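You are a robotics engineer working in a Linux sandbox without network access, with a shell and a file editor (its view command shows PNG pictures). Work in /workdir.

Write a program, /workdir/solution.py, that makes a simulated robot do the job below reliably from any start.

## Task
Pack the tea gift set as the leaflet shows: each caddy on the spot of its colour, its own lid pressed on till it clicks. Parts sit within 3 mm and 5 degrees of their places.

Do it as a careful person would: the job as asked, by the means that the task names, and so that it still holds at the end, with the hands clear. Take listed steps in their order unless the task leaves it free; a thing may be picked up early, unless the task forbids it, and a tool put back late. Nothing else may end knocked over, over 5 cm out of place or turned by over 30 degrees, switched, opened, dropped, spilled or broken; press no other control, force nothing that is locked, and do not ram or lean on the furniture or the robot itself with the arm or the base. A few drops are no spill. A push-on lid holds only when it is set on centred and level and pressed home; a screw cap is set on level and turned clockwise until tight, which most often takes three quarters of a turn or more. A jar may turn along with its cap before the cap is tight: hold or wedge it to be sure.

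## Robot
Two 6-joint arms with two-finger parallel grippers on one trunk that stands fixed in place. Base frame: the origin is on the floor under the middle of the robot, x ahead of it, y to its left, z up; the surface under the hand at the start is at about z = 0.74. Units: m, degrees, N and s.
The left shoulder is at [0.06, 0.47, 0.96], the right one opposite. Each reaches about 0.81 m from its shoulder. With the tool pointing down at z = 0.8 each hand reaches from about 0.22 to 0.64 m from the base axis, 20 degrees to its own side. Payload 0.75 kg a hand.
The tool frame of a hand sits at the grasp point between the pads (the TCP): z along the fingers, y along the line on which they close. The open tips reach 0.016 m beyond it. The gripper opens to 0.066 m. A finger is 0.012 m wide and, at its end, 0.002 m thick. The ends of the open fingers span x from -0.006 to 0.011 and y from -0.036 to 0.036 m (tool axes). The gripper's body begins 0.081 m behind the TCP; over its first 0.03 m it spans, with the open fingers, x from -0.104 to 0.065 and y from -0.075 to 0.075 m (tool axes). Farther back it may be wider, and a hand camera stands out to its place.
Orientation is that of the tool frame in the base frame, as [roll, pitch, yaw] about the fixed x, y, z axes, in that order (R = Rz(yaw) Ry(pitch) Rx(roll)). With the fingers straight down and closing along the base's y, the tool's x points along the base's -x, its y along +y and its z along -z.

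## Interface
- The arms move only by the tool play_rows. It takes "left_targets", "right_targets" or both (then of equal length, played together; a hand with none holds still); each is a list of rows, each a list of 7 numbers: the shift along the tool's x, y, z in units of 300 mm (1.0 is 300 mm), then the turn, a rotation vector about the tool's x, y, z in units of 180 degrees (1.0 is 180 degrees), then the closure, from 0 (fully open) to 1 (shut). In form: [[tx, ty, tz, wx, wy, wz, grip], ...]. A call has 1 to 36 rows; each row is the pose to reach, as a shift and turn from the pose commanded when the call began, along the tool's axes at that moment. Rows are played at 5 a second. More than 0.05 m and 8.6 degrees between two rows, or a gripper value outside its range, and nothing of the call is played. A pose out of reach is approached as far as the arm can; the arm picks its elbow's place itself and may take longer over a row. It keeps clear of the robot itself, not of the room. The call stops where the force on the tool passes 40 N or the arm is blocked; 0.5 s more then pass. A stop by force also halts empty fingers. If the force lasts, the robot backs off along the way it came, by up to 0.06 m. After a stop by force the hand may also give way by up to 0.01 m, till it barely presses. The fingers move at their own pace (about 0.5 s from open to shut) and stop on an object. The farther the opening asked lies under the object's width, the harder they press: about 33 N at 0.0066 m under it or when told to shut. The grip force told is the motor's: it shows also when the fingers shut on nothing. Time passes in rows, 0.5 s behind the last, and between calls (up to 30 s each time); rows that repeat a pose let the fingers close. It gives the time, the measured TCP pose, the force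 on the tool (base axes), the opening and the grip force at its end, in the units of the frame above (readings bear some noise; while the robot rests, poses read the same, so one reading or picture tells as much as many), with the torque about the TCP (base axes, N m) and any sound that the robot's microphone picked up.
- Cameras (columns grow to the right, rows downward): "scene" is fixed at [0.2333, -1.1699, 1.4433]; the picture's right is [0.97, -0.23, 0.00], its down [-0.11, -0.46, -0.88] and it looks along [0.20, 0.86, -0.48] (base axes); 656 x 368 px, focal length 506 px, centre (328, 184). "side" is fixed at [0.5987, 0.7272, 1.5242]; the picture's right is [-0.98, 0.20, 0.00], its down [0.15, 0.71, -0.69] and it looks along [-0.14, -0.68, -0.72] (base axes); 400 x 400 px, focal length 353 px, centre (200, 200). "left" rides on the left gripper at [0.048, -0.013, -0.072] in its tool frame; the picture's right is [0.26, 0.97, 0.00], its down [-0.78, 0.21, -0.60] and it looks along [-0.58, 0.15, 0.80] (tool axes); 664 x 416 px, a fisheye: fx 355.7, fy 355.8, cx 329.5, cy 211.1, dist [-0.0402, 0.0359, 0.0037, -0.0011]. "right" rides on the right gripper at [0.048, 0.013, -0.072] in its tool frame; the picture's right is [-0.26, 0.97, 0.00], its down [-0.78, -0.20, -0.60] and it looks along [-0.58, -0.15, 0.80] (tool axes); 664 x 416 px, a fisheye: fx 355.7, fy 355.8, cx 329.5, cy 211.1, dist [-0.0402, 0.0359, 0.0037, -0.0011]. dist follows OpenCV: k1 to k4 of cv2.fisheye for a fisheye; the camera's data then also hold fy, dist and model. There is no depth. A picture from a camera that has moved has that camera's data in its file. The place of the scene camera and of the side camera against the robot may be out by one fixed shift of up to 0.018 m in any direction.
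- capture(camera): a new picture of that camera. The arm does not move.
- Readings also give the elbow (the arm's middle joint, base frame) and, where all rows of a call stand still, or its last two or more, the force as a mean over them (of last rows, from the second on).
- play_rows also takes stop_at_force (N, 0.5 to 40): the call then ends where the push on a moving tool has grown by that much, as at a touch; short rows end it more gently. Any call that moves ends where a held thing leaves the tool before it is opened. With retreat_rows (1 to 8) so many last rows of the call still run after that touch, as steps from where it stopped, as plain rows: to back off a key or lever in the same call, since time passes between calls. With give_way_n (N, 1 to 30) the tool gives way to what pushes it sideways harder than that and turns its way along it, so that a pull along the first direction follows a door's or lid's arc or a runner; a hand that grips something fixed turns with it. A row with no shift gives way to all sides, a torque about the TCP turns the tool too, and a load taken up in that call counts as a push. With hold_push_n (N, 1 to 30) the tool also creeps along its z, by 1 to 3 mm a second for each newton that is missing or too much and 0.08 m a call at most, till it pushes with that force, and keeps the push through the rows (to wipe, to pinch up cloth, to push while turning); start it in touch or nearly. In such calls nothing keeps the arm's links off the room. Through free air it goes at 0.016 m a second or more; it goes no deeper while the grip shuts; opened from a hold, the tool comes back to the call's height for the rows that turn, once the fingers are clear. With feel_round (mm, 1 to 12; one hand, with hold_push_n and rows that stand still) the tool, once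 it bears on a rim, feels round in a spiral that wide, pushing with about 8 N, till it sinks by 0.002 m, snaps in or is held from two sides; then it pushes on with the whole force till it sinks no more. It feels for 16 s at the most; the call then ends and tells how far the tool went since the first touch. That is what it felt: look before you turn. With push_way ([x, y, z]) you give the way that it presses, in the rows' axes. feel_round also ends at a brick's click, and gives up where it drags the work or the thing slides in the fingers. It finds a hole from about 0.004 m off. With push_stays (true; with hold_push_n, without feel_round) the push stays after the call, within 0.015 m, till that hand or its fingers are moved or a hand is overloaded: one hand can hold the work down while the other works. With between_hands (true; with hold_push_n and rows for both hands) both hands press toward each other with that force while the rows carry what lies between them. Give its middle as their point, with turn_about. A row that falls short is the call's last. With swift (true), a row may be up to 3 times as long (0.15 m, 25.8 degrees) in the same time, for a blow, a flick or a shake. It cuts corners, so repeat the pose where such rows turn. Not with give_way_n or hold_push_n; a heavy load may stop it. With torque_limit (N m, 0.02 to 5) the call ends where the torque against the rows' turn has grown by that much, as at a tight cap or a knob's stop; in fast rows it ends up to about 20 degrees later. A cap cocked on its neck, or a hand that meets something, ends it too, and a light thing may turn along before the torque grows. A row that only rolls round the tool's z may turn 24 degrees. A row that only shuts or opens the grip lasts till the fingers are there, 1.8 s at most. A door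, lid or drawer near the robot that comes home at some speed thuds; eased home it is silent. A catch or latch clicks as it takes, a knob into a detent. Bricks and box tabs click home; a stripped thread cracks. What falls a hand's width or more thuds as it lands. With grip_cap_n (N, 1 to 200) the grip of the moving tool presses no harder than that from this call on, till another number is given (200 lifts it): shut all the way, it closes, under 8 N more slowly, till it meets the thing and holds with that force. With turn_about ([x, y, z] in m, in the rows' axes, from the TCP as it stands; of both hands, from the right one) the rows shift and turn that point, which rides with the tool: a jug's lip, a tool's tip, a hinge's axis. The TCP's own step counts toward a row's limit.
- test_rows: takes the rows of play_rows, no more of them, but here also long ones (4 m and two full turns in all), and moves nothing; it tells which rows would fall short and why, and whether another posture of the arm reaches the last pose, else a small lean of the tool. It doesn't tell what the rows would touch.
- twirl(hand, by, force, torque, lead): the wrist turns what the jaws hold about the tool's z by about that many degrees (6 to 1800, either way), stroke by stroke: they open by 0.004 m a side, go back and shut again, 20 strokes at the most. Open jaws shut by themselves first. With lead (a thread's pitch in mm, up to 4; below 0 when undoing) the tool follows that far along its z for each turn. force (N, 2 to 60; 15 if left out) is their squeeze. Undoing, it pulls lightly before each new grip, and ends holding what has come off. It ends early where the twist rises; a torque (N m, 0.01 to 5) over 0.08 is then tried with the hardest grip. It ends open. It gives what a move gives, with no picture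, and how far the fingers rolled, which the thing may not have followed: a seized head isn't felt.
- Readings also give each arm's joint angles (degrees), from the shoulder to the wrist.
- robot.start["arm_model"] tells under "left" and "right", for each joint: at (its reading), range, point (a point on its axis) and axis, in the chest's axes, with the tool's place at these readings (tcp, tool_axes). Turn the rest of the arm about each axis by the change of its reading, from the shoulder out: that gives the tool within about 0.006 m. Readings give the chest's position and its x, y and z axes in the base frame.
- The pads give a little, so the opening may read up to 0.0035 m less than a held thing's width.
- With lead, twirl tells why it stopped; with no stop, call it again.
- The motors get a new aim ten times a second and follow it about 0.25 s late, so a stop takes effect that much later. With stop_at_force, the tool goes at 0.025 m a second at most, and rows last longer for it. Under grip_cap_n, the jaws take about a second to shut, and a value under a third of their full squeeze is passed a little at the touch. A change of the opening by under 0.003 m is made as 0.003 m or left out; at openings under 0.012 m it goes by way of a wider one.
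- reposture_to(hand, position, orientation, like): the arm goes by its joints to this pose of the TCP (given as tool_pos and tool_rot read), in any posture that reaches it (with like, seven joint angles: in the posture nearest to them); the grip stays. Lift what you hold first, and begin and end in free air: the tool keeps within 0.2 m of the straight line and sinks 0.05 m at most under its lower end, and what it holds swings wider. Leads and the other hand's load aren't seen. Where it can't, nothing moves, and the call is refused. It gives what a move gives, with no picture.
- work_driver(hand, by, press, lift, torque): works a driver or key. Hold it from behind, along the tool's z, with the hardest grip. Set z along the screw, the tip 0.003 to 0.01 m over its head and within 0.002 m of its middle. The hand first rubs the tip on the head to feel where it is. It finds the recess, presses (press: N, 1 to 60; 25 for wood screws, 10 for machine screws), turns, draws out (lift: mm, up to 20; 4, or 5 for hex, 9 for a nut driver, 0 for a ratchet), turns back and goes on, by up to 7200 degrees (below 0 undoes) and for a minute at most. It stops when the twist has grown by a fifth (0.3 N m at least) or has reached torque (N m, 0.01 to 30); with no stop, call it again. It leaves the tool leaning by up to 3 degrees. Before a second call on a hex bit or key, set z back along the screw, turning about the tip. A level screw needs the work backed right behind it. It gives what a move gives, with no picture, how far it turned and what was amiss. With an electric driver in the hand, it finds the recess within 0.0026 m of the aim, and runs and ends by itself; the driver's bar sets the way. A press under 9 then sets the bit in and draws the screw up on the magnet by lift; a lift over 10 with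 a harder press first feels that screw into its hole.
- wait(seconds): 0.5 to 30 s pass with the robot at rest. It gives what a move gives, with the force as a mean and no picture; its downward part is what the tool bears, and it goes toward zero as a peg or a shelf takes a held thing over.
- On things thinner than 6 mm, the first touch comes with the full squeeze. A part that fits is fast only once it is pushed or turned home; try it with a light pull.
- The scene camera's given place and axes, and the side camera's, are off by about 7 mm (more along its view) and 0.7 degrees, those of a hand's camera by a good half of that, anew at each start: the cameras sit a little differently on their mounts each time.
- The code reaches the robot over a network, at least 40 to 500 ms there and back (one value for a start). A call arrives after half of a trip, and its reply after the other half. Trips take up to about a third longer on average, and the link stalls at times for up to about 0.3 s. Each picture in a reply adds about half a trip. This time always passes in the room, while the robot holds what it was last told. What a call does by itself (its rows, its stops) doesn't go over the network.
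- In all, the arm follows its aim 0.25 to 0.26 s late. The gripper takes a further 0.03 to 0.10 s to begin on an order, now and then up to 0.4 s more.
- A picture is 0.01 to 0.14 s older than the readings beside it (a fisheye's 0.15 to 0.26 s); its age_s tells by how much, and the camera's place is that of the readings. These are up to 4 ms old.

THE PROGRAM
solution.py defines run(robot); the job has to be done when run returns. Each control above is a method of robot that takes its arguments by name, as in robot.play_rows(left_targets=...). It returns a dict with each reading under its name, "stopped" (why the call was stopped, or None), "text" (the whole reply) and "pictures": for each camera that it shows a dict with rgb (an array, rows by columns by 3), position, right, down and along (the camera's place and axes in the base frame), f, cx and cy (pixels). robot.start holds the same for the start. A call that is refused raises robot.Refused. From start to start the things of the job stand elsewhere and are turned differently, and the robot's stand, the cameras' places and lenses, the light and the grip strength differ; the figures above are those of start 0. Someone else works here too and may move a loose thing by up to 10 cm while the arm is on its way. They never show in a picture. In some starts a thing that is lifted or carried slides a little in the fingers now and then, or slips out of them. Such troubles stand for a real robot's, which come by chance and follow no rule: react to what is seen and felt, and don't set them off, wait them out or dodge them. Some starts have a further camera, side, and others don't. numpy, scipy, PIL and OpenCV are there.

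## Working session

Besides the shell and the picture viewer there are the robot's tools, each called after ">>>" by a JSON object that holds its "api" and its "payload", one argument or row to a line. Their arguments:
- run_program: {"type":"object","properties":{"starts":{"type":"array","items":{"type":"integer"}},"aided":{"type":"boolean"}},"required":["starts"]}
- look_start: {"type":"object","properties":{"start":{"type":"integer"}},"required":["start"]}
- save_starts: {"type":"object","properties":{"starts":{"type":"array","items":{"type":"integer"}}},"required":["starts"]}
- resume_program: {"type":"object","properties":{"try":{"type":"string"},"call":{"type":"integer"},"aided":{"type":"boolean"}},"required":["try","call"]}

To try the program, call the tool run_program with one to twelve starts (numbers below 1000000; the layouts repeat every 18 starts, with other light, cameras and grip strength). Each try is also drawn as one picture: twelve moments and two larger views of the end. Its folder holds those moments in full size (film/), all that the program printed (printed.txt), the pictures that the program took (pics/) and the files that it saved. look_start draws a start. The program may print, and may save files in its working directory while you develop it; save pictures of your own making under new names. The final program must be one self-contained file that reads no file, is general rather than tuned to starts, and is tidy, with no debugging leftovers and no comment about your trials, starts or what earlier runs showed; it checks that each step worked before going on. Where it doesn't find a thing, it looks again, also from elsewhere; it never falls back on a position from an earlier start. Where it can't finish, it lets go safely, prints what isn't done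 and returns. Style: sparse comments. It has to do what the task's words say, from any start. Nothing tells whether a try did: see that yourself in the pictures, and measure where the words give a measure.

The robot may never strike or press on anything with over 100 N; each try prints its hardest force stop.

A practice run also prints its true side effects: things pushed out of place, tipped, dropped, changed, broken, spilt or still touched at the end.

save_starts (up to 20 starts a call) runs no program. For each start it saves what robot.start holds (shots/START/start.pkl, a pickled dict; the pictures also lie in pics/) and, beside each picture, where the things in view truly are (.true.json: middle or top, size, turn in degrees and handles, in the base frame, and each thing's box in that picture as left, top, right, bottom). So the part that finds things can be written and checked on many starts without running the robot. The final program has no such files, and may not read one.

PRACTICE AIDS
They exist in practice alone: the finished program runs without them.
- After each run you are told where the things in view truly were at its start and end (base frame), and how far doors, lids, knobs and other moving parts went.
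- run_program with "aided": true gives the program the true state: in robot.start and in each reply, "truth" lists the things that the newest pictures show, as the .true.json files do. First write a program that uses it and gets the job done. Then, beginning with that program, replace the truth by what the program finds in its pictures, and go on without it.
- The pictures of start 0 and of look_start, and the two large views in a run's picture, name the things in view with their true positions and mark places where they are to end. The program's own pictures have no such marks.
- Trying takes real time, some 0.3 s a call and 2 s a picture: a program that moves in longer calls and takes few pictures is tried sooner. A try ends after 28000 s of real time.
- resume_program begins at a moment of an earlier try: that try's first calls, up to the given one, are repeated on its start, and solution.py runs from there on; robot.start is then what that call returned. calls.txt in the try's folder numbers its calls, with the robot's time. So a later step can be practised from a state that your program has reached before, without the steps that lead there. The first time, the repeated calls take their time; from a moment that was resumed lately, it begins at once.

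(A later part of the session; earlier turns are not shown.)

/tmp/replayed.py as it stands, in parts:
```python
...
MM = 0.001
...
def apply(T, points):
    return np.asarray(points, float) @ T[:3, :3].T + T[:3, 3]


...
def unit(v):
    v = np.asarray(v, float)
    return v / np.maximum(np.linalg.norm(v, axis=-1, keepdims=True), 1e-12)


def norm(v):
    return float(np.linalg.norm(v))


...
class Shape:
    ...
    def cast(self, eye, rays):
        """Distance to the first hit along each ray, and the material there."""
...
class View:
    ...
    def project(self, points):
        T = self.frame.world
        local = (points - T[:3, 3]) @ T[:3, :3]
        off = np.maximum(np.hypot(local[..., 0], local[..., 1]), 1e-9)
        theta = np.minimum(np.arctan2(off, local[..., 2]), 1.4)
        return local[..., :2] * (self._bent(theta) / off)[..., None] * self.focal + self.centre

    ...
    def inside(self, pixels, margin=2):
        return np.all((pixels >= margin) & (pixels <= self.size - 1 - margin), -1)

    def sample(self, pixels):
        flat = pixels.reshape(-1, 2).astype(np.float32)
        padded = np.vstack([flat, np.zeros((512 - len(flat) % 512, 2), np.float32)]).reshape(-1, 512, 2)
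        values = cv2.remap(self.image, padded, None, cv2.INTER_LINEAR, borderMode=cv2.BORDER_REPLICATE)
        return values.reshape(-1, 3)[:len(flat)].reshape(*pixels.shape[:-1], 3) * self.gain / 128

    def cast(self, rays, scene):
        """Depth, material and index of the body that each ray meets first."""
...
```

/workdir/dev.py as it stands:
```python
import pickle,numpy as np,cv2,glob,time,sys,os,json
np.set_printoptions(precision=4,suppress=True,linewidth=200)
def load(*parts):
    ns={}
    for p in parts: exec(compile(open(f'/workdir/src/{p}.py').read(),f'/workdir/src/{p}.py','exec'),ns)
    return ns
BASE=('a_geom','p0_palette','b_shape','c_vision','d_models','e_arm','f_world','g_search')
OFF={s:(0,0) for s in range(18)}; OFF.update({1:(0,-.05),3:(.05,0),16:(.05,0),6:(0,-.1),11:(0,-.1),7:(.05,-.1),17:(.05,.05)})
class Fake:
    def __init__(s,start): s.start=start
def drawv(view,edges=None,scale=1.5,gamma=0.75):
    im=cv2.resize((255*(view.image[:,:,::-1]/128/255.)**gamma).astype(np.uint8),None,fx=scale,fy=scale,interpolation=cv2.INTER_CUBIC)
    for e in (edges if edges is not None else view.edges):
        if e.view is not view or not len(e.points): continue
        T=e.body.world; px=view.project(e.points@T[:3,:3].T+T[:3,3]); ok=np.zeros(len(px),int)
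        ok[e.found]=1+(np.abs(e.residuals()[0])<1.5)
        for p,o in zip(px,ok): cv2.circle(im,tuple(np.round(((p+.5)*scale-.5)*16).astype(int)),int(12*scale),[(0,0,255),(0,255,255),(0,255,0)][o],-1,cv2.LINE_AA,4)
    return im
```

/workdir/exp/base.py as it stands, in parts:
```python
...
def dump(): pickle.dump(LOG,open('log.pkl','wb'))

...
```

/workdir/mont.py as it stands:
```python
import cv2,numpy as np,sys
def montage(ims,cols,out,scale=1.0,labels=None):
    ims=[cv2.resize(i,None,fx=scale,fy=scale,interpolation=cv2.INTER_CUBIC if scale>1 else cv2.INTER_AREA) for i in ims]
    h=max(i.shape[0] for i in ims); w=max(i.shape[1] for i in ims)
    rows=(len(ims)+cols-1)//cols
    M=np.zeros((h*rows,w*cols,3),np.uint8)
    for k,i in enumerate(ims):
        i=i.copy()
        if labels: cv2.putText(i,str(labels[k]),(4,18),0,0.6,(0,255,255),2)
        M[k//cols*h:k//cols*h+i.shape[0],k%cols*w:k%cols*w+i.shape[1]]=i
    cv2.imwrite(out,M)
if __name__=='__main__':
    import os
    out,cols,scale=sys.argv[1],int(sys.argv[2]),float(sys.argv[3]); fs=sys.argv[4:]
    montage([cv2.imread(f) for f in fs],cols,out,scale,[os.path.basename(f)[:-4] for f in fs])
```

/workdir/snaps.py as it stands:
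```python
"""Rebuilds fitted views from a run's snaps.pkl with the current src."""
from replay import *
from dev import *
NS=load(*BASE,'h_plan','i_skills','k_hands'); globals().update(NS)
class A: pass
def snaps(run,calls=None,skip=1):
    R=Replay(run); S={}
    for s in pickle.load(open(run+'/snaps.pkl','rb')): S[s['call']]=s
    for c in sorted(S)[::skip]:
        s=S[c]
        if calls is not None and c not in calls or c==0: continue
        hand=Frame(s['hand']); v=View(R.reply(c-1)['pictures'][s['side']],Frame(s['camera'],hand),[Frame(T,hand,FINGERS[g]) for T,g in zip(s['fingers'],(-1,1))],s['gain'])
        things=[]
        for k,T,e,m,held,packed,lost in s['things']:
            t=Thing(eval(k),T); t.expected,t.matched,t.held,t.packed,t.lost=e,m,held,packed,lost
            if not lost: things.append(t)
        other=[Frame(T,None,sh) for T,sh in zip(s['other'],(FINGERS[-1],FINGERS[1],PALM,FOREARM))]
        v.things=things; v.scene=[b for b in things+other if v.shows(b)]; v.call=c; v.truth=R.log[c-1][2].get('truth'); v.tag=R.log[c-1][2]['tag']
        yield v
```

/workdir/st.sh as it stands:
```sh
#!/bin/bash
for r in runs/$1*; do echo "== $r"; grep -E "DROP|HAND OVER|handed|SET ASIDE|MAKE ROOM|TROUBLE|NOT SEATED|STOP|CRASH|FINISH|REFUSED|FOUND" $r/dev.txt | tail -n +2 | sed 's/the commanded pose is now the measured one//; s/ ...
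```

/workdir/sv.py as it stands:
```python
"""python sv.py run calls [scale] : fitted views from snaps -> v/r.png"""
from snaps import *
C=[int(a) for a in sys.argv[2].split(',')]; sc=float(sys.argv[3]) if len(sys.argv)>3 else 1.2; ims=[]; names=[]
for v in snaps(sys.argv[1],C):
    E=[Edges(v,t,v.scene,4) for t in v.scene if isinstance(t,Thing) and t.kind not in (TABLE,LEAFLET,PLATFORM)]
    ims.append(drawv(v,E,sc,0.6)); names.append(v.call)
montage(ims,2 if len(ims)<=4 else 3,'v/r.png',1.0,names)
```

>>> {"api": "run_program", "payload": {
  "starts": [900,902,903,906,919,922,936,940],
  "aided": true
}}

```text
start 900: the program ran to its end; ended at 166 s after 63 calls; force stops 0; side effects: none; picture: runs/024_start900/film.png
truly, at the start (base frame, m): long divider middle [0.485, -0.22, 0.765], turned 0.0 degrees; short divider middle [0.33, -0.02, 0.765], turned -90.0 degrees; short divider middle [0.37, -0.02, 0.765], turned -90.0 degrees; short divider middle [0.41, -0.02, 0.765], turned -90.0 degrees; green tea caddy middle [0.518, 0.427, 0.778], turned -141.0 degrees; tea cup middle [0.639, 0.237, 0.773], turned 40.0 degrees; blue tea caddy middle [0.525, 0.28, 0.778], turned -90.0 degrees; tea cup middle [0.525, 0.195, 0.773], turned -90.0 degrees; orange tea caddy middle [0.619, 0.445, 0.775], turned 30.0 degrees; tea cup middle [0.431, 0.208, 0.773], turned 61.0 degrees; black tea caddy middle [0.423, 0.378, 0.778], turned -74.0 degrees; tea cup middle [0.31, 0.414, 0.773], turned 24.0 degrees; case cover middle [0.487, -0.41, 0.803], turned -1.0 degrees; green caddy lid middle [0.597, 0.329, 0.756], turned 73.0 degrees; blue caddy lid middle [0.325, 0.342, 0.756], turned -85.0 degrees; orange caddy lid middle [0.355, 0.186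, 0.756], turned -81.0 degrees
truly, at the end (base frame, m): long divider middle [0.529, -0.035, 0.776], turned 67.0 degrees; short divider middle [0.33, -0.02, 0.765], turned -90.0 degrees; short divider middle [0.37, -0.02, 0.765], turned -90.0 degrees; short divider middle [0.41, -0.02, 0.765], turned -90.0 degrees; green tea caddy middle [0.518, 0.427, 0.778], turned -141.0 degrees; tea cup middle [0.639, 0.237, 0.773], turned 40.0 degrees; blue tea caddy middle [0.525, 0.28, 0.778], turned -90.0 degrees; tea cup middle [0.525, 0.195, 0.773], turned -90.0 degrees; orange tea caddy middle [0.619, 0.445, 0.775], turned 30.0 degrees; tea cup middle [0.431, 0.208, 0.773], turned 61.0 degrees; black tea caddy middle [0.423, 0.378, 0.778], turned -74.0 degrees; tea cup middle [0.31, 0.414, 0.773], turned 24.0 degrees; case cover middle [0.487, -0.41, 0.803], turned -1.0 degrees; green caddy lid middle [0.597, 0.329, 0.756], turned 73.0 degrees; blue caddy lid middle [0.325, 0.342, 0.756], turned -85.0 degrees; orange caddy lid middle [0.355, 0.186, 0.756], turned -81.0 degrees
CRASH

start 902: the program ran to its end; ended at 172 s after 63 calls; force stops 0; side effects: none; picture: runs/024_start902/film.png
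truly, at the start (base frame, m): long divider middle [0.485, -0.22, 0.765], turned 0.0 degrees; short divider middle [0.33, -0.02, 0.765], turned -90.0 degrees; short divider middle [0.37, -0.02, 0.765], turned -90.0 degrees; short divider middle [0.41, -0.02, 0.765], turned -90.0 degrees; green tea caddy middle [0.605, 0.28, 0.778], turned -90.0 degrees; tea cup middle [0.589, 0.176, 0.773], turned -80.0 degrees; blue tea caddy middle [0.525, 0.28, 0.778], turned -90.0 degrees; tea cup middle [0.373, 0.449, 0.764], turned 15.0 degrees; orange tea caddy middle [0.388, 0.29, 0.778], turned 0.0 degrees; tea cup middle [0.362, 0.373, 0.773], turned 165.0 degrees; black tea caddy middle [0.361, 0.122, 0.778], turned 43.0 degrees; tea cup middle [0.349, 0.215, 0.773], turned -141.0 degrees; case cover middle [0.474, -0.38, 0.803], turned -15.0 degrees; green caddy lid middle [0.643, 0.436, 0.754], turned 112.0 degrees; blue caddy lid middle [0.517, 0.396, 0.756], turned 52.0 degrees; orange caddy lid middle [0.445, 0.365, 0.756], turned 90.0 degrees
truly, at the end (base frame, m): long divider middle [0.532, -0.026, 0.789], turned 87.0 degrees; short divider middle [0.33, -0.02, 0.765], turned -90.0 degrees; short divider middle [0.37, -0.02, 0.765], turned -90.0 degrees; short divider middle [0.41, -0.02, 0.765], turned -90.0 degrees; green tea caddy middle [0.605, 0.28, 0.778], turned -90.0 degrees; tea cup middle [0.589, 0.176, 0.773], turned -80.0 degrees; blue tea caddy middle [0.525, 0.28, 0.778], turned -90.0 degrees; tea cup middle [0.373, 0.449, 0.764], turned 15.0 degrees; orange tea caddy middle [0.388, 0.29, 0.778], turned 0.0 degrees; tea cup middle [0.362, 0.373, 0.773], turned 165.0 degrees; black tea caddy middle [0.361, 0.122, 0.778], turned 42.0 degrees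; tea cup middle [0.349, 0.215, 0.773], turned -141.0 degrees; case cover middle [0.474, -0.38, 0.803], turned -15.0 degrees; green caddy lid middle [0.643, 0.436, 0.754], turned 112.0 degrees; blue caddy lid middle [0.517, 0.396, 0.756], turned 51.0 degrees; orange caddy lid middle [0.445, 0.365, 0.756], turned 90.0 degrees
CRASH

start 903: the program ran to its end; ended at 200 s after 67 calls; force stops 0; side effects: none; picture: runs/024_start903/film.png
truly, at the start (base frame, m): long divider middle [0.535, -0.22, 0.765], turned 0.0 degrees; short divider middle [0.38, -0.02, 0.765], turned -90.0 degrees; short divider middle [0.42, -0.02, 0.765], turned -90.0 degrees; short divider middle [0.46, -0.02, 0.765], turned -90.0 degrees; green tea caddy middle [0.692, 0.453, 0.773], turned -26.0 degrees; tea cup middle [0.764, 0.341, 0.763], turned -106.0 degrees; blue tea caddy middle [0.605, 0.447, 0.774], turned -66.0 degrees; tea cup middle [0.642, 0.176, 0.773], turned 141.0 degrees; orange tea caddy middle [0.491, 0.296, 0.778], turned 14.0 degrees; tea cup middle [0.36, 0.16, 0.773], turned -115.0 degrees; black tea caddy middle [0.574, 0.275, 0.778], turned -62.0 degrees; tea cup middle [0.377, 0.263, 0.773], turned 159.0 degrees; case cover middle [0.527, -0.434, 0.803], turned -74.0 degrees; green caddy lid middle [0.657, 0.262, 0.756], turned 3.0 degrees; blue caddy lid middle [0.442, 0.107, 0.756], turned -39.0 degrees; orange caddy lid middle [0.468, 0.399, 0.756], turned 165.0 degrees
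truly, at the end (base frame, m): long divider middle [0.581, -0.02, 0.773], turned 86.0 degrees; short divider middle [0.38, -0.02, 0.765], turned -90.0 degrees; short divider middle [0.42, -0.02, 0.765], turned -90.0 degrees; short divider middle [0.46, -0.02, 0.765], turned -90.0 degrees; green tea caddy middle [0.692, 0.453, 0.773], turned -26.0 degrees; tea cup middle [0.764, 0.341, 0.763], turned -106.0 degrees; blue tea caddy middle [0.605, 0.447, 0.774], turned -66.0 degrees; tea cup middle [0.642, 0.176, 0.773], turned 141.0 degrees; orange tea caddy middle [0.491, 0.296, 0.778], turned 14.0 degrees; tea cup middle [0.36, 0.16, 0.773], turned -115.0 degrees; black tea caddy middle [0.574, 0.275, 0.778], turned -62.0 degrees; tea cup middle [0.377, 0.263, 0.773], turned 159.0 degrees; case cover middle [0.527, -0.434, 0.803], turned -74.0 degrees; green caddy lid middle [0.657, 0.262, 0.756], turned 3.0 degrees; blue caddy lid middle [0.442, 0.107, 0.756], turned -39.0 degrees; orange caddy lid middle [0.468, 0.399, 0.756], turned 165.0 degrees
CRASH

start 906: the program ran to its end; ended at 174 s after 65 calls; force stops 0; side effects: none; picture: runs/024_start906/film.png
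truly, at the start (base frame, m): long divider middle [0.485, -0.32, 0.765], turned 0.0 degrees; short divider middle [0.33, -0.12, 0.765], turned -90.0 degrees; short divider middle [0.37, -0.12, 0.765], turned -90.0 degrees; short divider middle [0.41, -0.12, 0.765], turned -90.0 degrees; green tea caddy middle [0.531, 0.121, 0.778], turned 15.0 degrees; tea cup middle [0.634, 0.095, 0.773], turned 38.0 degrees; blue tea caddy middle [0.528, 0.345, 0.775], turned 176.0 degrees; tea cup middle [0.618, 0.35, 0.765], turned -116.0 degrees; orange tea caddy middle [0.405, -0.011, 0.778], turned -6.0 degrees; tea cup middle [0.445, 0.095, 0.773], turned -90.0 degrees; black tea caddy middle [0.335, 0.124, 0.778], turned 39.0 degrees; tea cup middle [0.333, 0.051, 0.773], turned -4.0 degrees; case cover middle [0.45, -0.524, 0.803], turned 33.0 degrees; green caddy lid middle [0.661, 0.19, 0.756], turned 169.0 degrees; blue caddy lid middle [0.349, 0.214, 0.756], turned 155.0 degrees; orange caddy lid middle [0.49, 0.198, 0.756], turned 160.0 degrees
truly, at the end (base frame, m): long divider middle [0.532, -0.166, 0.792], turned 70.0 degrees; short divider middle [0.33, -0.12, 0.765], turned -90.0 degrees; short divider middle [0.37, -0.12, 0.765], turned -90.0 degrees; short divider middle [0.41, -0.12, 0.765], turned -90.0 degrees; green tea caddy middle [0.531, 0.121, 0.778], turned 15.0 degrees; tea cup middle [0.634, 0.095, 0.773], turned 38.0 degrees; blue tea caddy middle [0.528, 0.345, 0.775], turned 176.0 degrees; tea cup middle [0.618, 0.35, 0.765], turned -116.0 degrees; orange tea caddy middle [0.405, -0.011, 0.778], turned -6.0 degrees; tea cup middle [0.445, 0.095, 0.773], turned -90.0 degrees; black tea caddy middle [0.335, 0.124, 0.778], turned 39.0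 degrees; tea cup middle [0.333, 0.051, 0.773], turned -4.0 degrees; case cover middle [0.45, -0.524, 0.803], turned 33.0 degrees; green caddy lid middle [0.661, 0.19, 0.756], turned 169.0 degrees; blue caddy lid middle [0.349, 0.214, 0.756], turned 155.0 degrees; orange caddy lid middle [0.49, 0.198, 0.756], turned 160.0 degrees
CRASH

start 919: the program ran to its end; ended at 1510 s after 648 calls; force stops 0; side effects: none; picture: runs/024_start919/film.png
truly, at the start (base frame, m): long divider middle [0.485, -0.27, 0.765], turned 0.0 degrees; short divider middle [0.33, -0.07, 0.765], turned -90.0 degrees; short divider middle [0.37, -0.07, 0.765], turned -90.0 degrees; short divider middle [0.41, -0.07, 0.765], turned -90.0 degrees; green tea caddy middle [0.445, 0.267, 0.778], turned 146.0 degrees; tea cup middle [0.603, 0.164, 0.773], turned 12.0 degrees; blue tea caddy middle [0.679, 0.299, 0.775], turned -165.0 degrees; tea cup middle [0.399, 0.438, 0.763], turned -15.0 degrees; orange tea caddy middle [0.441, 0.151, 0.778], turned -26.0 degrees; tea cup middle [0.381, 0.043, 0.773], turned 75.0 degrees; black tea caddy middle [0.321, 0.222, 0.778], turned -15.0 degrees; tea cup middle [0.345, -0.186, 0.773], turned 54.0 degrees; case cover middle [0.518, -0.457, 0.803], turned 172.0 degrees; green caddy lid middle [0.534, 0.313, 0.756], turned -122.0 degrees; blue caddy lid middle [0.466, 0.4, 0.752], turned -1.0 degrees; orange caddy lid middle [0.579, 0.395, 0.753], turned 111.0 degrees
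truly, at the end (base frame, m): long divider middle [0.485, -0.27, 0.765], turned 0.0 degrees; short divider middle [0.33, -0.07, 0.765], turned -90.0 degrees; short divider middle [0.37, -0.07, 0.765], turned -90.0 degrees; short divider middle [0.41, -0.07, 0.765], turned -90.0 degrees; green tea caddy middle [0.573, 0.029, 0.786], turned 87.0 degrees; tea cup middle [0.603, 0.164, 0.773], turned 12.0 degrees; blue tea caddy middle [0.572, -0.036, 0.786], turned 165.0 degrees; tea cup middle [0.399, 0.438, 0.763], turned -15.0 degrees; orange tea caddy middle [0.573, -0.101, 0.786], turned -65.0 degrees; tea cup middle [0.381, 0.043, 0.773], turned 75.0 degrees; black tea caddy middle [0.573, -0.169, 0.786], turned -30.0 degrees; tea cup middle [0.345, -0.186, 0.773], turned 54.0 degrees; case cover middle [0.518, -0.457, 0.803], turned 172.0 degrees; green caddy lid middle [0.573, 0.029, 0.812], turned 179.0 degrees; blue caddy lid middle [0.65, 0.015, 0.756], turned -22.0 degrees; orange caddy lid middle [0.333, -0.459, 0.756], turned 106.0 degrees
Stopped, as there is no way to pack the blue lid. Not packed: blue lid, orange lid

start 922: the program ran to its end; ended at 956 s after 458 calls; force stops 0; side effects: none; picture: runs/024_start922/film.png
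truly, at the start (base frame, m): long divider middle [0.485, -0.22, 0.765], turned 0.0 degrees; short divider middle [0.33, -0.02, 0.765], turned -90.0 degrees; short divider middle [0.37, -0.02, 0.765], turned -90.0 degrees; short divider middle [0.41, -0.02, 0.765], turned -90.0 degrees; green tea caddy middle [0.592, 0.28, 0.778], turned 1.0 degrees; tea cup middle [0.633, 0.198, 0.773], turned 177.0 degrees; blue tea caddy middle [0.644, 0.361, 0.778], turned -146.0 degrees; tea cup middle [0.517, 0.235, 0.773], turned -25.0 degrees; orange tea caddy middle [0.568, 0.444, 0.775], turned 83.0 degrees; tea cup middle [0.425, 0.261, 0.773], turned 140.0 degrees; black tea caddy middle [0.316, 0.099, 0.778], turned 166.0 degrees; tea cup middle [0.33, 0.173, 0.773], turned 163.0 degrees; case cover middle [0.434, -0.406, 0.803], turned -121.0 degrees; green caddy lid middle [0.652, 0.446, 0.752], turned -28.0 degrees; blue caddy lid middle [0.518, 0.319, 0.756], turned 14.0 degrees; orange caddy lid middle [0.331, 0.25, 0.756], turned -71.0 degrees
truly, at the end (base frame, m): long divider middle [0.485, -0.22, 0.765], turned 0.0 degrees; short divider middle [0.33, -0.02, 0.765], turned -90.0 degrees; short divider middle [0.37, -0.02, 0.765], turned -90.0 degrees; short divider middle [0.41, -0.02, 0.765], turned -90.0 degrees; green tea caddy middle [0.572, 0.078, 0.786], turned -29.0 degrees; tea cup middle [0.633, 0.31, 0.773], turned -168.0 degrees; blue tea caddy middle [0.573, 0.014, 0.786], turned -178.0 degrees; tea cup middle [0.517, 0.235, 0.773], turned -25.0 degrees; orange tea caddy middle [0.572, -0.052, 0.786], turned -6.0 degrees; tea cup middle [0.425, 0.261, 0.773], turned 140.0 degrees; black tea caddy middle [0.572, -0.12, 0.786], turned 151.0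 degrees; tea cup middle [0.33, 0.173, 0.773], turned 163.0 degrees; case cover middle [0.434, -0.406, 0.803], turned -121.0 degrees; green caddy lid middle [0.572, 0.078, 0.812], turned -110.0 degrees; blue caddy lid middle [0.573, 0.014, 0.812], turned 4.0 degrees; orange caddy lid middle [0.572, -0.052, 0.812], turned -11.0 degrees

start 936: the program ran to its end; ended at 701 s after 365 calls; force stops 0; side effects: none; picture: runs/024_start936/film.png
truly, at the start (base frame, m): long divider middle [0.485, -0.22, 0.765], turned 0.0 degrees; short divider middle [0.33, -0.02, 0.765], turned -90.0 degrees; short divider middle [0.37, -0.02, 0.765], turned -90.0 degrees; short divider middle [0.41, -0.02, 0.765], turned -90.0 degrees; green tea caddy middle [0.518, 0.427, 0.778], turned -141.0 degrees; tea cup middle [0.639, 0.237, 0.773], turned 40.0 degrees; blue tea caddy middle [0.525, 0.28, 0.778], turned -90.0 degrees; tea cup middle [0.525, 0.195, 0.773], turned -90.0 degrees; orange tea caddy middle [0.619, 0.444, 0.775], turned 30.0 degrees; tea cup middle [0.431, 0.208, 0.773], turned 61.0 degrees; black tea caddy middle [0.423, 0.378, 0.778], turned -74.0 degrees; tea cup middle [0.31, 0.414, 0.773], turned 24.0 degrees; case cover middle [0.487, -0.41, 0.803], turned -1.0 degrees; green caddy lid middle [0.597, 0.329, 0.756], turned 73.0 degrees; blue caddy lid middle [0.325, 0.342, 0.756], turned -86.0 degrees; orange caddy lid middle [0.355, 0.186, 0.756], turned -81.0 degrees
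truly, at the end (base frame, m): long divider middle [0.485, -0.22, 0.765], turned 0.0 degrees; short divider middle [0.33, -0.02, 0.765], turned -90.0 degrees; short divider middle [0.37, -0.02, 0.765], turned -90.0 degrees; short divider middle [0.41, -0.02, 0.765], turned -90.0 degrees; green tea caddy middle [0.518, 0.427, 0.778], turned -141.0 degrees; tea cup middle [0.506, 0.077, 0.781], turned -70.0 degrees; blue tea caddy middle [0.525, 0.28, 0.778], turned -90.0 degrees; tea cup middle [0.506, 0.011, 0.781], turned -134.0 degrees; orange tea caddy middle [0.619, 0.444, 0.775], turned 30.0 degrees; tea cup middle [0.505, -0.055, 0.781], turned -44.0 degrees; black tea caddy middle [0.423, 0.378, 0.778], turned -74.0 degrees; tea cup middle [0.504, -0.121, 0.781], turned -119.0 degrees; case cover middle [0.487, -0.41, 0.803], turned -1.0 degrees; green caddy lid middle [0.597, 0.329, 0.756], turned 73.0 degrees; blue caddy lid middle [0.325, 0.342, 0.756], turned -86.0 degrees; orange caddy lid middle [0.355, 0.186, 0.756], turned -81.0 degrees

start 940: the program ran to its end; ended at 474 s after 196 calls; force stops 0; side effects: none; picture: runs/024_start940/film.png
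truly, at the start (base frame, m): long divider middle [0.485, -0.22, 0.765], turned 0.0 degrees; short divider middle [0.33, -0.02, 0.765], turned -90.0 degrees; short divider middle [0.37, -0.02, 0.765], turned -90.0 degrees; short divider middle [0.41, -0.02, 0.765], turned -90.0 degrees; green tea caddy middle [0.592, 0.28, 0.778], turned 1.0 degrees; tea cup middle [0.633, 0.198, 0.773], turned 177.0 degrees; blue tea caddy middle [0.644, 0.361, 0.778], turned -146.0 degrees; tea cup middle [0.517, 0.235, 0.773], turned -25.0 degrees; orange tea caddy middle [0.568, 0.444, 0.775], turned 83.0 degrees; tea cup middle [0.425, 0.261, 0.773], turned 140.0 degrees; black tea caddy middle [0.316, 0.099, 0.778], turned 166.0 degrees; tea cup middle [0.33, 0.173, 0.773], turned 163.0 degrees; case cover middle [0.434, -0.406, 0.803], turned -121.0 degrees; green caddy lid middle [0.652, 0.446, 0.752], turned -28.0 degrees; blue caddy lid middle [0.518, 0.319, 0.756], turned 14.0 degrees; orange caddy lid middle [0.331, 0.25, 0.756], turned -71.0 degrees
truly, at the end (base frame, m): long divider middle [0.485, -0.22, 0.765], turned 0.0 degrees; short divider middle [0.33, -0.02, 0.765], turned -90.0 degrees; short divider middle [0.37, -0.02, 0.765], turned -90.0 degrees; short divider middle [0.41, -0.02, 0.765], turned -90.0 degrees; green tea caddy middle [0.592, 0.28, 0.778], turned 1.0 degrees; tea cup middle [0.507, -0.053, 0.781], turned 148.0 degrees; blue tea caddy middle [0.644, 0.361, 0.778], turned -146.0 degrees; tea cup middle [0.507, 0.013, 0.781], turned -58.0 degrees; orange tea caddy middle [0.568, 0.444, 0.775], turned 83.0 degrees; tea cup middle [0.507, 0.079, 0.781], turned -92.0 degrees; black tea caddy middle [0.316, 0.099, 0.778], turned 166.0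 degrees; tea cup middle [0.506, -0.12, 0.781], turned -107.0 degrees; case cover middle [0.434, -0.406, 0.803], turned -121.0 degrees; green caddy lid middle [0.652, 0.446, 0.752], turned -28.0 degrees; blue caddy lid middle [0.518, 0.319, 0.756], turned 14.0 degrees; orange caddy lid middle [0.331, 0.25, 0.756], turned -71.0 degrees
```

```bash
cd /workdir; grep -h CRASH runs/024_start900/dev.txt | cut -c1-900; ./st.sh 024 130 40 | grep -v CRASH
```

```text
[63 166s] CRASH Traceback (most recent call last): / File "solution.py", line 2415, in run / File "solution.py", line 2335, in run / File "solution.py", line 2316, in work / File "solution.py", line 2292, in pack / File "solution.py", line 2275, in fetch / File "solution.py", line 1833, in search / File "solution.py", line 2375, in g / File "solution.py", line 2375, in g / File "solution.py", line 1802, in discover / File "solution.py", line 1287, in sightings / File "solution.py", line 1211, in tumbled_poses / File "solution.py", line 522, in agreement / File "solution.py", line 230, in look / IndexError: index -1 is out of bounds for axis 0 with size 0
== runs/024_start900
[56 156s] DROP long divider row 19 of 32 at [532. -68. 919.]
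[56 156s] TROUBLE the right arm was stopped on its way
== runs/024_start902
[56 160s] DROP long divider row 21 of 30 at [534. -72. 866.]
[56 160s] TROUBLE the right arm was stopped on its way
== runs/024_start903
[60 186s] DROP long divider row 26 of 35 at [ 587. -134.  865.]
[60 186s] TROUBLE the right arm was stopped on its way
== runs/024_start906
[58 160s] DROP long divider row 20 of 31 at [ 529. -161.  899.]
[58 160s] TROUBLE the right arm was stopped on its way
== runs/024_start919
[102 233s] DROP orange caddy row 10 of 22 at [560. -79. 927.]
[102 233s] TROUBLE the right arm was stopped on its way
[115 270s] FOUND [('orange c', 531, 22, 0)] missing [] 5s
[197 425s] DROP blue lid row 31 of 36 at [570. -20. 896.]
[197 425s] TROUBLE the left arm was stopped on its way
[209 452s] FOUND [('blue lid', 657, 23, 0)] missing [] 3s
[209 452s] MAKE ROOM blue lid
[209 452s] TROUBLE there is no way to pack the blue lid
[224 504s] FOUND [('blue lid', 657, 23, 2)] missing [] 5s
[224 504s] MAKE ROOM blue lid
[224 504s] TROUBLE there is no way to pack the blue lid
[238 546s] FOUND [('blue lid', 656, 24, 2)] missing [] 1s
[268 602s] DROP orange lid row 8 of 33 at [522. 301. 877.]
[268 602s] TROUBLE the left arm was stopped on its way
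[281 638s] FOUND [('orange l', 544, 348, 0)] missing [] 0s
[310 698s] DROP orange lid row 14 of 20 at [ 573. -108.  852.]
[310 698s] TROUBLE the right arm was stopped on its way
[323 733s] FOUND [('orange l', 509, -44, 0)] missing [] 4s
[341 773s] TROUBLE the orange lid doesn't click
[363 815s] SET ASIDE orange lid
[383 875s] NOT SEATED orange caddy [3.3 0.2 0. ] 76/103 est-true [ 0.4 -0.7 -0.2] tilt 0.0/0
[442 990s] MAKE ROOM blue lid
[442 990s] TROUBLE there is no way to pack the blue lid
[457 1036s] FOUND [('blue lid', 656, 23, 2)] missing [] 5s
[457 1036s] MAKE ROOM blue lid
[457 1036s] TROUBLE there is no way to pack the blue lid
[469 1076s] FOUND [('blue lid', 656, 23, 2)] missing [] 4s
[469 1076s] MAKE ROOM blue lid
[469 1076s] TROUBLE there is no way to pack the blue lid
[483 1122s] FOUND [('blue lid', 656, 23, 3)] missing [] 6s
[500 1169s] TROUBLE the orange lid doesn't click
[520 1209s] SET ASIDE orange lid
[550 1285s] TROUBLE the orange lid doesn't click
[555 1295s] TROUBLE the orange lid can't be set down in this grip
[555 1295s] SET ASIDE orange lid
[578 1362s] FOUND [('orange l', 374, 191, 0)] missing [] 3s
[613 1431s] TROUBLE the orange lid doesn't click
[618 1437s] TROUBLE the orange lid isn't seen in the hand
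[621 1441s] SET ASIDE orange lid
[623 1447s] TROUBLE the orange lid isn't seen in the hand
== runs/024_start922
[97 218s] DROP orange caddy row 16 of 20 at [571. -48. 855.]
[97 218s] TROUBLE the right arm was stopped on its way
[110 254s] FOUND [('orange c', 569, -52, 0)] missing [] 1s
[191 389s] DROP blue lid row 13 of 28 at [577.  79. 932.]
[191 389s] TROUBLE the left arm was stopped on its way
[204 424s] FOUND [('blue lid', 586, 145, 0)] missing [] 4s
[204 424s] MAKE ROOM blue lid
[225 457s] TROUBLE something has moved
[239 499s] FOUND [('blue lid', 586, 145, 0)] missing [] 4s
[241 509s] TROUBLE something has moved
[253 549s] FOUND [('blue lid', 586, 145, 0)] missing [] 3s
[280 603s] DROP green lid row 6 of 30 at [641. 348. 896.]
[280 603s] TROUBLE the left arm was stopped on its way
[293 643s] FOUND [('green li', 645, 432, 15)] missing [] 1s
[340 709s] TROUBLE the black lid needs another grip
[357 752s] DROP black lid row 5 of 24 at [342. 259. 852.]
[357 752s] TROUBLE the left arm was stopped on its way
[370 788s] FOUND [('black li', 319, 308, 0)] missing [] 1s
[416 876s] TROUBLE the blue lid can't be set down in this grip
[416 876s] SET ASIDE blue lid
[457 949s] FINISH MB 613 unfilled [] failures 8 lag [[[-0.0, -0.2, 0.1, -0.0, -0.2, -0.1], [0.0, -0.1, 0.1, 0.1, 0.1, 0.0]], [[-0.
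== runs/024_start936
[57 153s] DROP cup row 15 of 21 at [506.   8. 855.]
[57 153s] TROUBLE the left arm was stopped on its way
[64 164s] FOUND [('cup', 504, 19, 0)] missing [] 1s
[116 245s] DROP cup row 7 of 15 at [504.  82. 874.]
[116 245s] TROUBLE the left arm was stopped on its way
[129 279s] FOUND [('cup', 548, 177, 87)] missing [] 1s
[138 298s] STOP row 5 (left hand): the held thing left the tool; 
[138 298s] TROUBLE the lift was stopped
[153 340s] FOUND [('cup', 533, 199, 88)] missing [] 1s
[200 425s] DROP cup row 5 of 36 at [355. 350. 883.]
[200 425s] TROUBLE the left arm was stopped on its way
[213 464s] FOUND [('cup', 322, 403, 0)] missing [] 1s
[328 639s] NOT SEATED cup [2.7 0.  0. ] 116/135 est-true [ 2.8  1.4 -0.5] tilt 0.0/0
[328 639s] TROUBLE the cup doesn't sit in its place
[364 695s] FINISH MB 613 unfilled [] failures 5 lag [[[-0.1, -0.2, -0.0, -0.1, -0.1, -0.1], [-0.1, 0.1, -0.0, 0.0, 0.1, 0.0]], [[-
== runs/024_start940
[57 169s] DROP cup row 14 of 22 at [501.   9. 872.]
[57 169s] TROUBLE the left arm was stopped on its way
[64 181s] FOUND [('cup', 493, 25, 0)] missing [] 1s
[110 259s] DROP cup row 12 of 24 at [492.  98. 935.]
[110 259s] TROUBLE the left arm was stopped on its way
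[121 294s] FOUND [('cup', 479, 179, 87)] missing [] 1s
[167 403s] DROP cup row 19 of 23 at [ 508. -122.  846.]
[167 403s] TROUBLE the right arm was stopped on its way
[178 438s] FOUND [('cup', 500, -124, 0)] missing [] 0s
[195 467s] FINISH MB 612 unfilled [] failures 3 lag [[[-0.1, -0.1, 0.0, -0.0, -0.1, -0.0], [-0.0, 0.1, -0.1, 0.1, 0.1, 0.0]], [[-0
```

```bash
cd /workdir && export OMP_NUM_THREADS=1; cat > calls.py <<'EOF'
import pickle,sys
S=pickle.load(open(sys.argv[1]+'/snaps.pkl','rb')); C=sorted({s['call'] for s in S if int(sys.argv[2])<=s['call']<=int(sys.argv[3])})
n=int(sys.argv[4]) if len(sys.argv)>4 else 9
print(','.join(map(str,C if len(C)<=n else [C[round(k*(len(C)-1)/(n-1))] for k in range(n)])))
EOF
cat > see.sh <<'EOF'
#!/bin/bash
# see.sh run from to [count] [scale]
export OMP_NUM_THREADS=1; cd /workdir; python sv.py runs/$1 $(python calls.py runs/$1 $2 $3 ${4:-6}) ${5:-0.8}
EOF
chmod +x see.sh; ./see.sh 024_start919 319 336 6 0.9; grep -E "^\[(32|33|34)[0-9] " runs/024_start919/dev.txt | cut -c1-170 | head -30
```

```text
[323 733s] FOUND [('orange l', 509, -44, 0)] missing [] 4s
[323 733s]  truth [('tea cup', 399, 438, 763, 87), ('blue cadd', 650, 15, 756, 180), ('orange ca', 503, -51, 764, 180)]
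[323 733s] PICK orange lid right lean 20 x -0 cost 0.8  open 64 tilt 0 final at [509. -44. 764.] q [ 48.  59.  51. -19.  61.  56.]
[325 743s]  watch 37/42 moved [ 0.3 -0.3  0.1 -0.  -0.   0. ] est-true [0.5 0.1 0.1] tilt 0.0/180
[327 746s]  watch 38/39 moved [-0.7  0.1  0.2 -0.   0.   0. ] est-true [-0.1  0.3  0.3] tilt 0.0/180
[328 749s]   settle 1 [ 0.8 -0.2] [ 0.2  0.  -0.1]
[329 750s]   jaws 40 -> 45.9 31.9 [ 0.8  0.4 -0.1  0.2 -0.2  0.3]
[331 752s]  hold 43/46 moved [-0.2 -0.1  0.   0.1  0.5 -0.1] w 45.9 est-true [-0.6  0.3  0.4] tilt 0.8/180
[333 756s]  hold 40/46 moved [ 0.1  0.  -0.2 -0.1  0.3  0. ] w 45.9 est-true [-0.4 -0.2  0.5] tilt 0.3/179
[337 762s]   settle 4 [ 0.4 -0.1] [ 0.   0.3 -0.1]
[338 762s]  hold 38/43 moved [ 0.1  0.  -0.1 -0.1  0.4  0. ] w 45.9 est-true [-0.4 -0.3  0.4] tilt 0.6/179
[339 766s]   press 12 [ 2.8  1.1 10.7  0.8 -0.8 -0.1] F [3.61, 1.91, 22.33] q [36. 53. 51. -4. 57.  8.]
[340 769s]   press 20 [ 3.4  1.8 10.4  0.9 -0.6  0. ] F [3.49, 1.72, 29.78] q [36. 53. 51. -3. 57.  7.]
[341 773s]   press 27 [ 3.1  2.  10.3  0.9 -0.6 -0.2] F [2.14, 0.29, 34.76] q [36. 53. 51. -3. 57.  8.]
[341 773s] TROUBLE the orange lid doesn't click
[342 775s]   settle 1 [ 1.8 -2.8] [-0.3  0.3  0.1]
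[344 777s]  hold 35/44 moved [ 0.1 -0.   0.1  0.1  1.2 -0. ] w 45.9 est-true [-0.1 -0.1  0.7] tilt 1.4/179
[348 783s]   settle 4 [0.7 1.1] [ 0.2 -0.1  0.1]
[349 783s]  hold 39/42 moved [ 0.1  0.  -0.1  0.1  0.5 -0. ] w 45.9 est-true [ 0.1 -0.1  1.2] tilt 0.2/179
```

View /workdir/v/r.png

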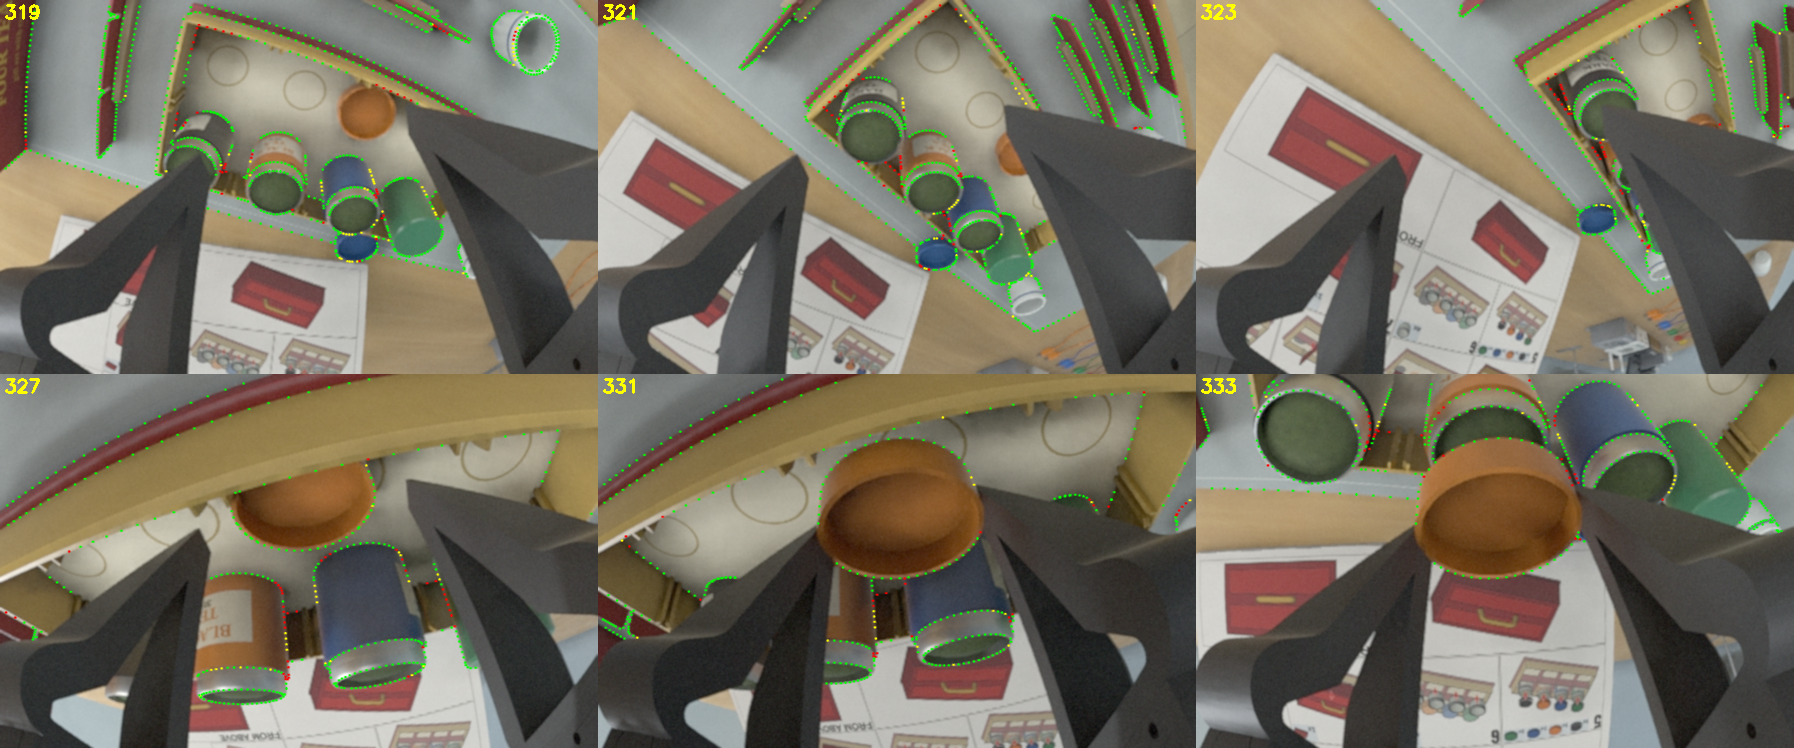

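```bash
cd /workdir && export OMP_NUM_THREADS=1; cat > t55.py <<'EOF'
from snaps import *
rows=[]
def feats(v,t):
    T=t.world; a=np.linspace(0,2*np.pi,48,endpoint=False); out=[]
    R=np.array([0,5,10,14,17,19,20.5,22,23])*MM
    P=np.stack([R[:,None]*np.cos(a),R[:,None]*np.sin(a),np.full((len(R),48),13.9*MM)],-1)
    W=apply(T,P); px=v.project(W); d=np.linalg.norm(W-v.eye,axis=2)
    clear=v.inside(px)&(v.cast(unit(W-v.eye).reshape(-1,3),v.scene)[0].reshape(d.shape)>d-2*MM)
    return np.log(v.sample(px).mean(-1)+3),clear
for run in sys.argv[1:]:
    S=pickle.load(open(run+'/snaps.pkl','rb'))
    C={s['call'] for s in S if any(k.startswith('LIDS') and e>25 and m>.6*e and norm(T[:3,3]-(s['hand']@s['camera'])[:3,3])<.24 for k,T,e,m,h,p,l in s['things'])}
    for v in snaps(run,C):
        for t in v.things:
            if t.kind.family=='lid' and t.expected>25 and t.matched>.6*t.expected and norm(t.centre-v.eye)<.24 and not t.packed:
                L,c=feats(v,t); tr=[x for x in v.truth or [] if t.kind.colour in x['name'] and 'lid' in x['name']]
                rows.append((run,v.call,t.kind.colour,t.held,norm(t.centre-v.eye),tr[0]['tilt'] if tr else -1,L,c))
pickle.dump(rows,open('/tmp/lids.pkl','wb')); print(len(rows))
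EOF
time python t55.py runs/024_start919 runs/024_start922 runs/023_start21[0-5] runs/023_start20*; python - <<'EOF'
from mont import montage
import cv2,glob
ims=[]
for s in (900,902,903,906):
    f=sorted(glob.glob(f'/workdir/runs/024_start{s}/pics/0[0-9][0-9]*.png'))
    ims+=[cv2.imread(x) for x in f[-3:]]
montage(ims,3,'/workdir/v/r.png',0.85,None)
EOF
```

```text
423
real	0m10.664s
user	0m9.049s
sys	0m1.362s
```

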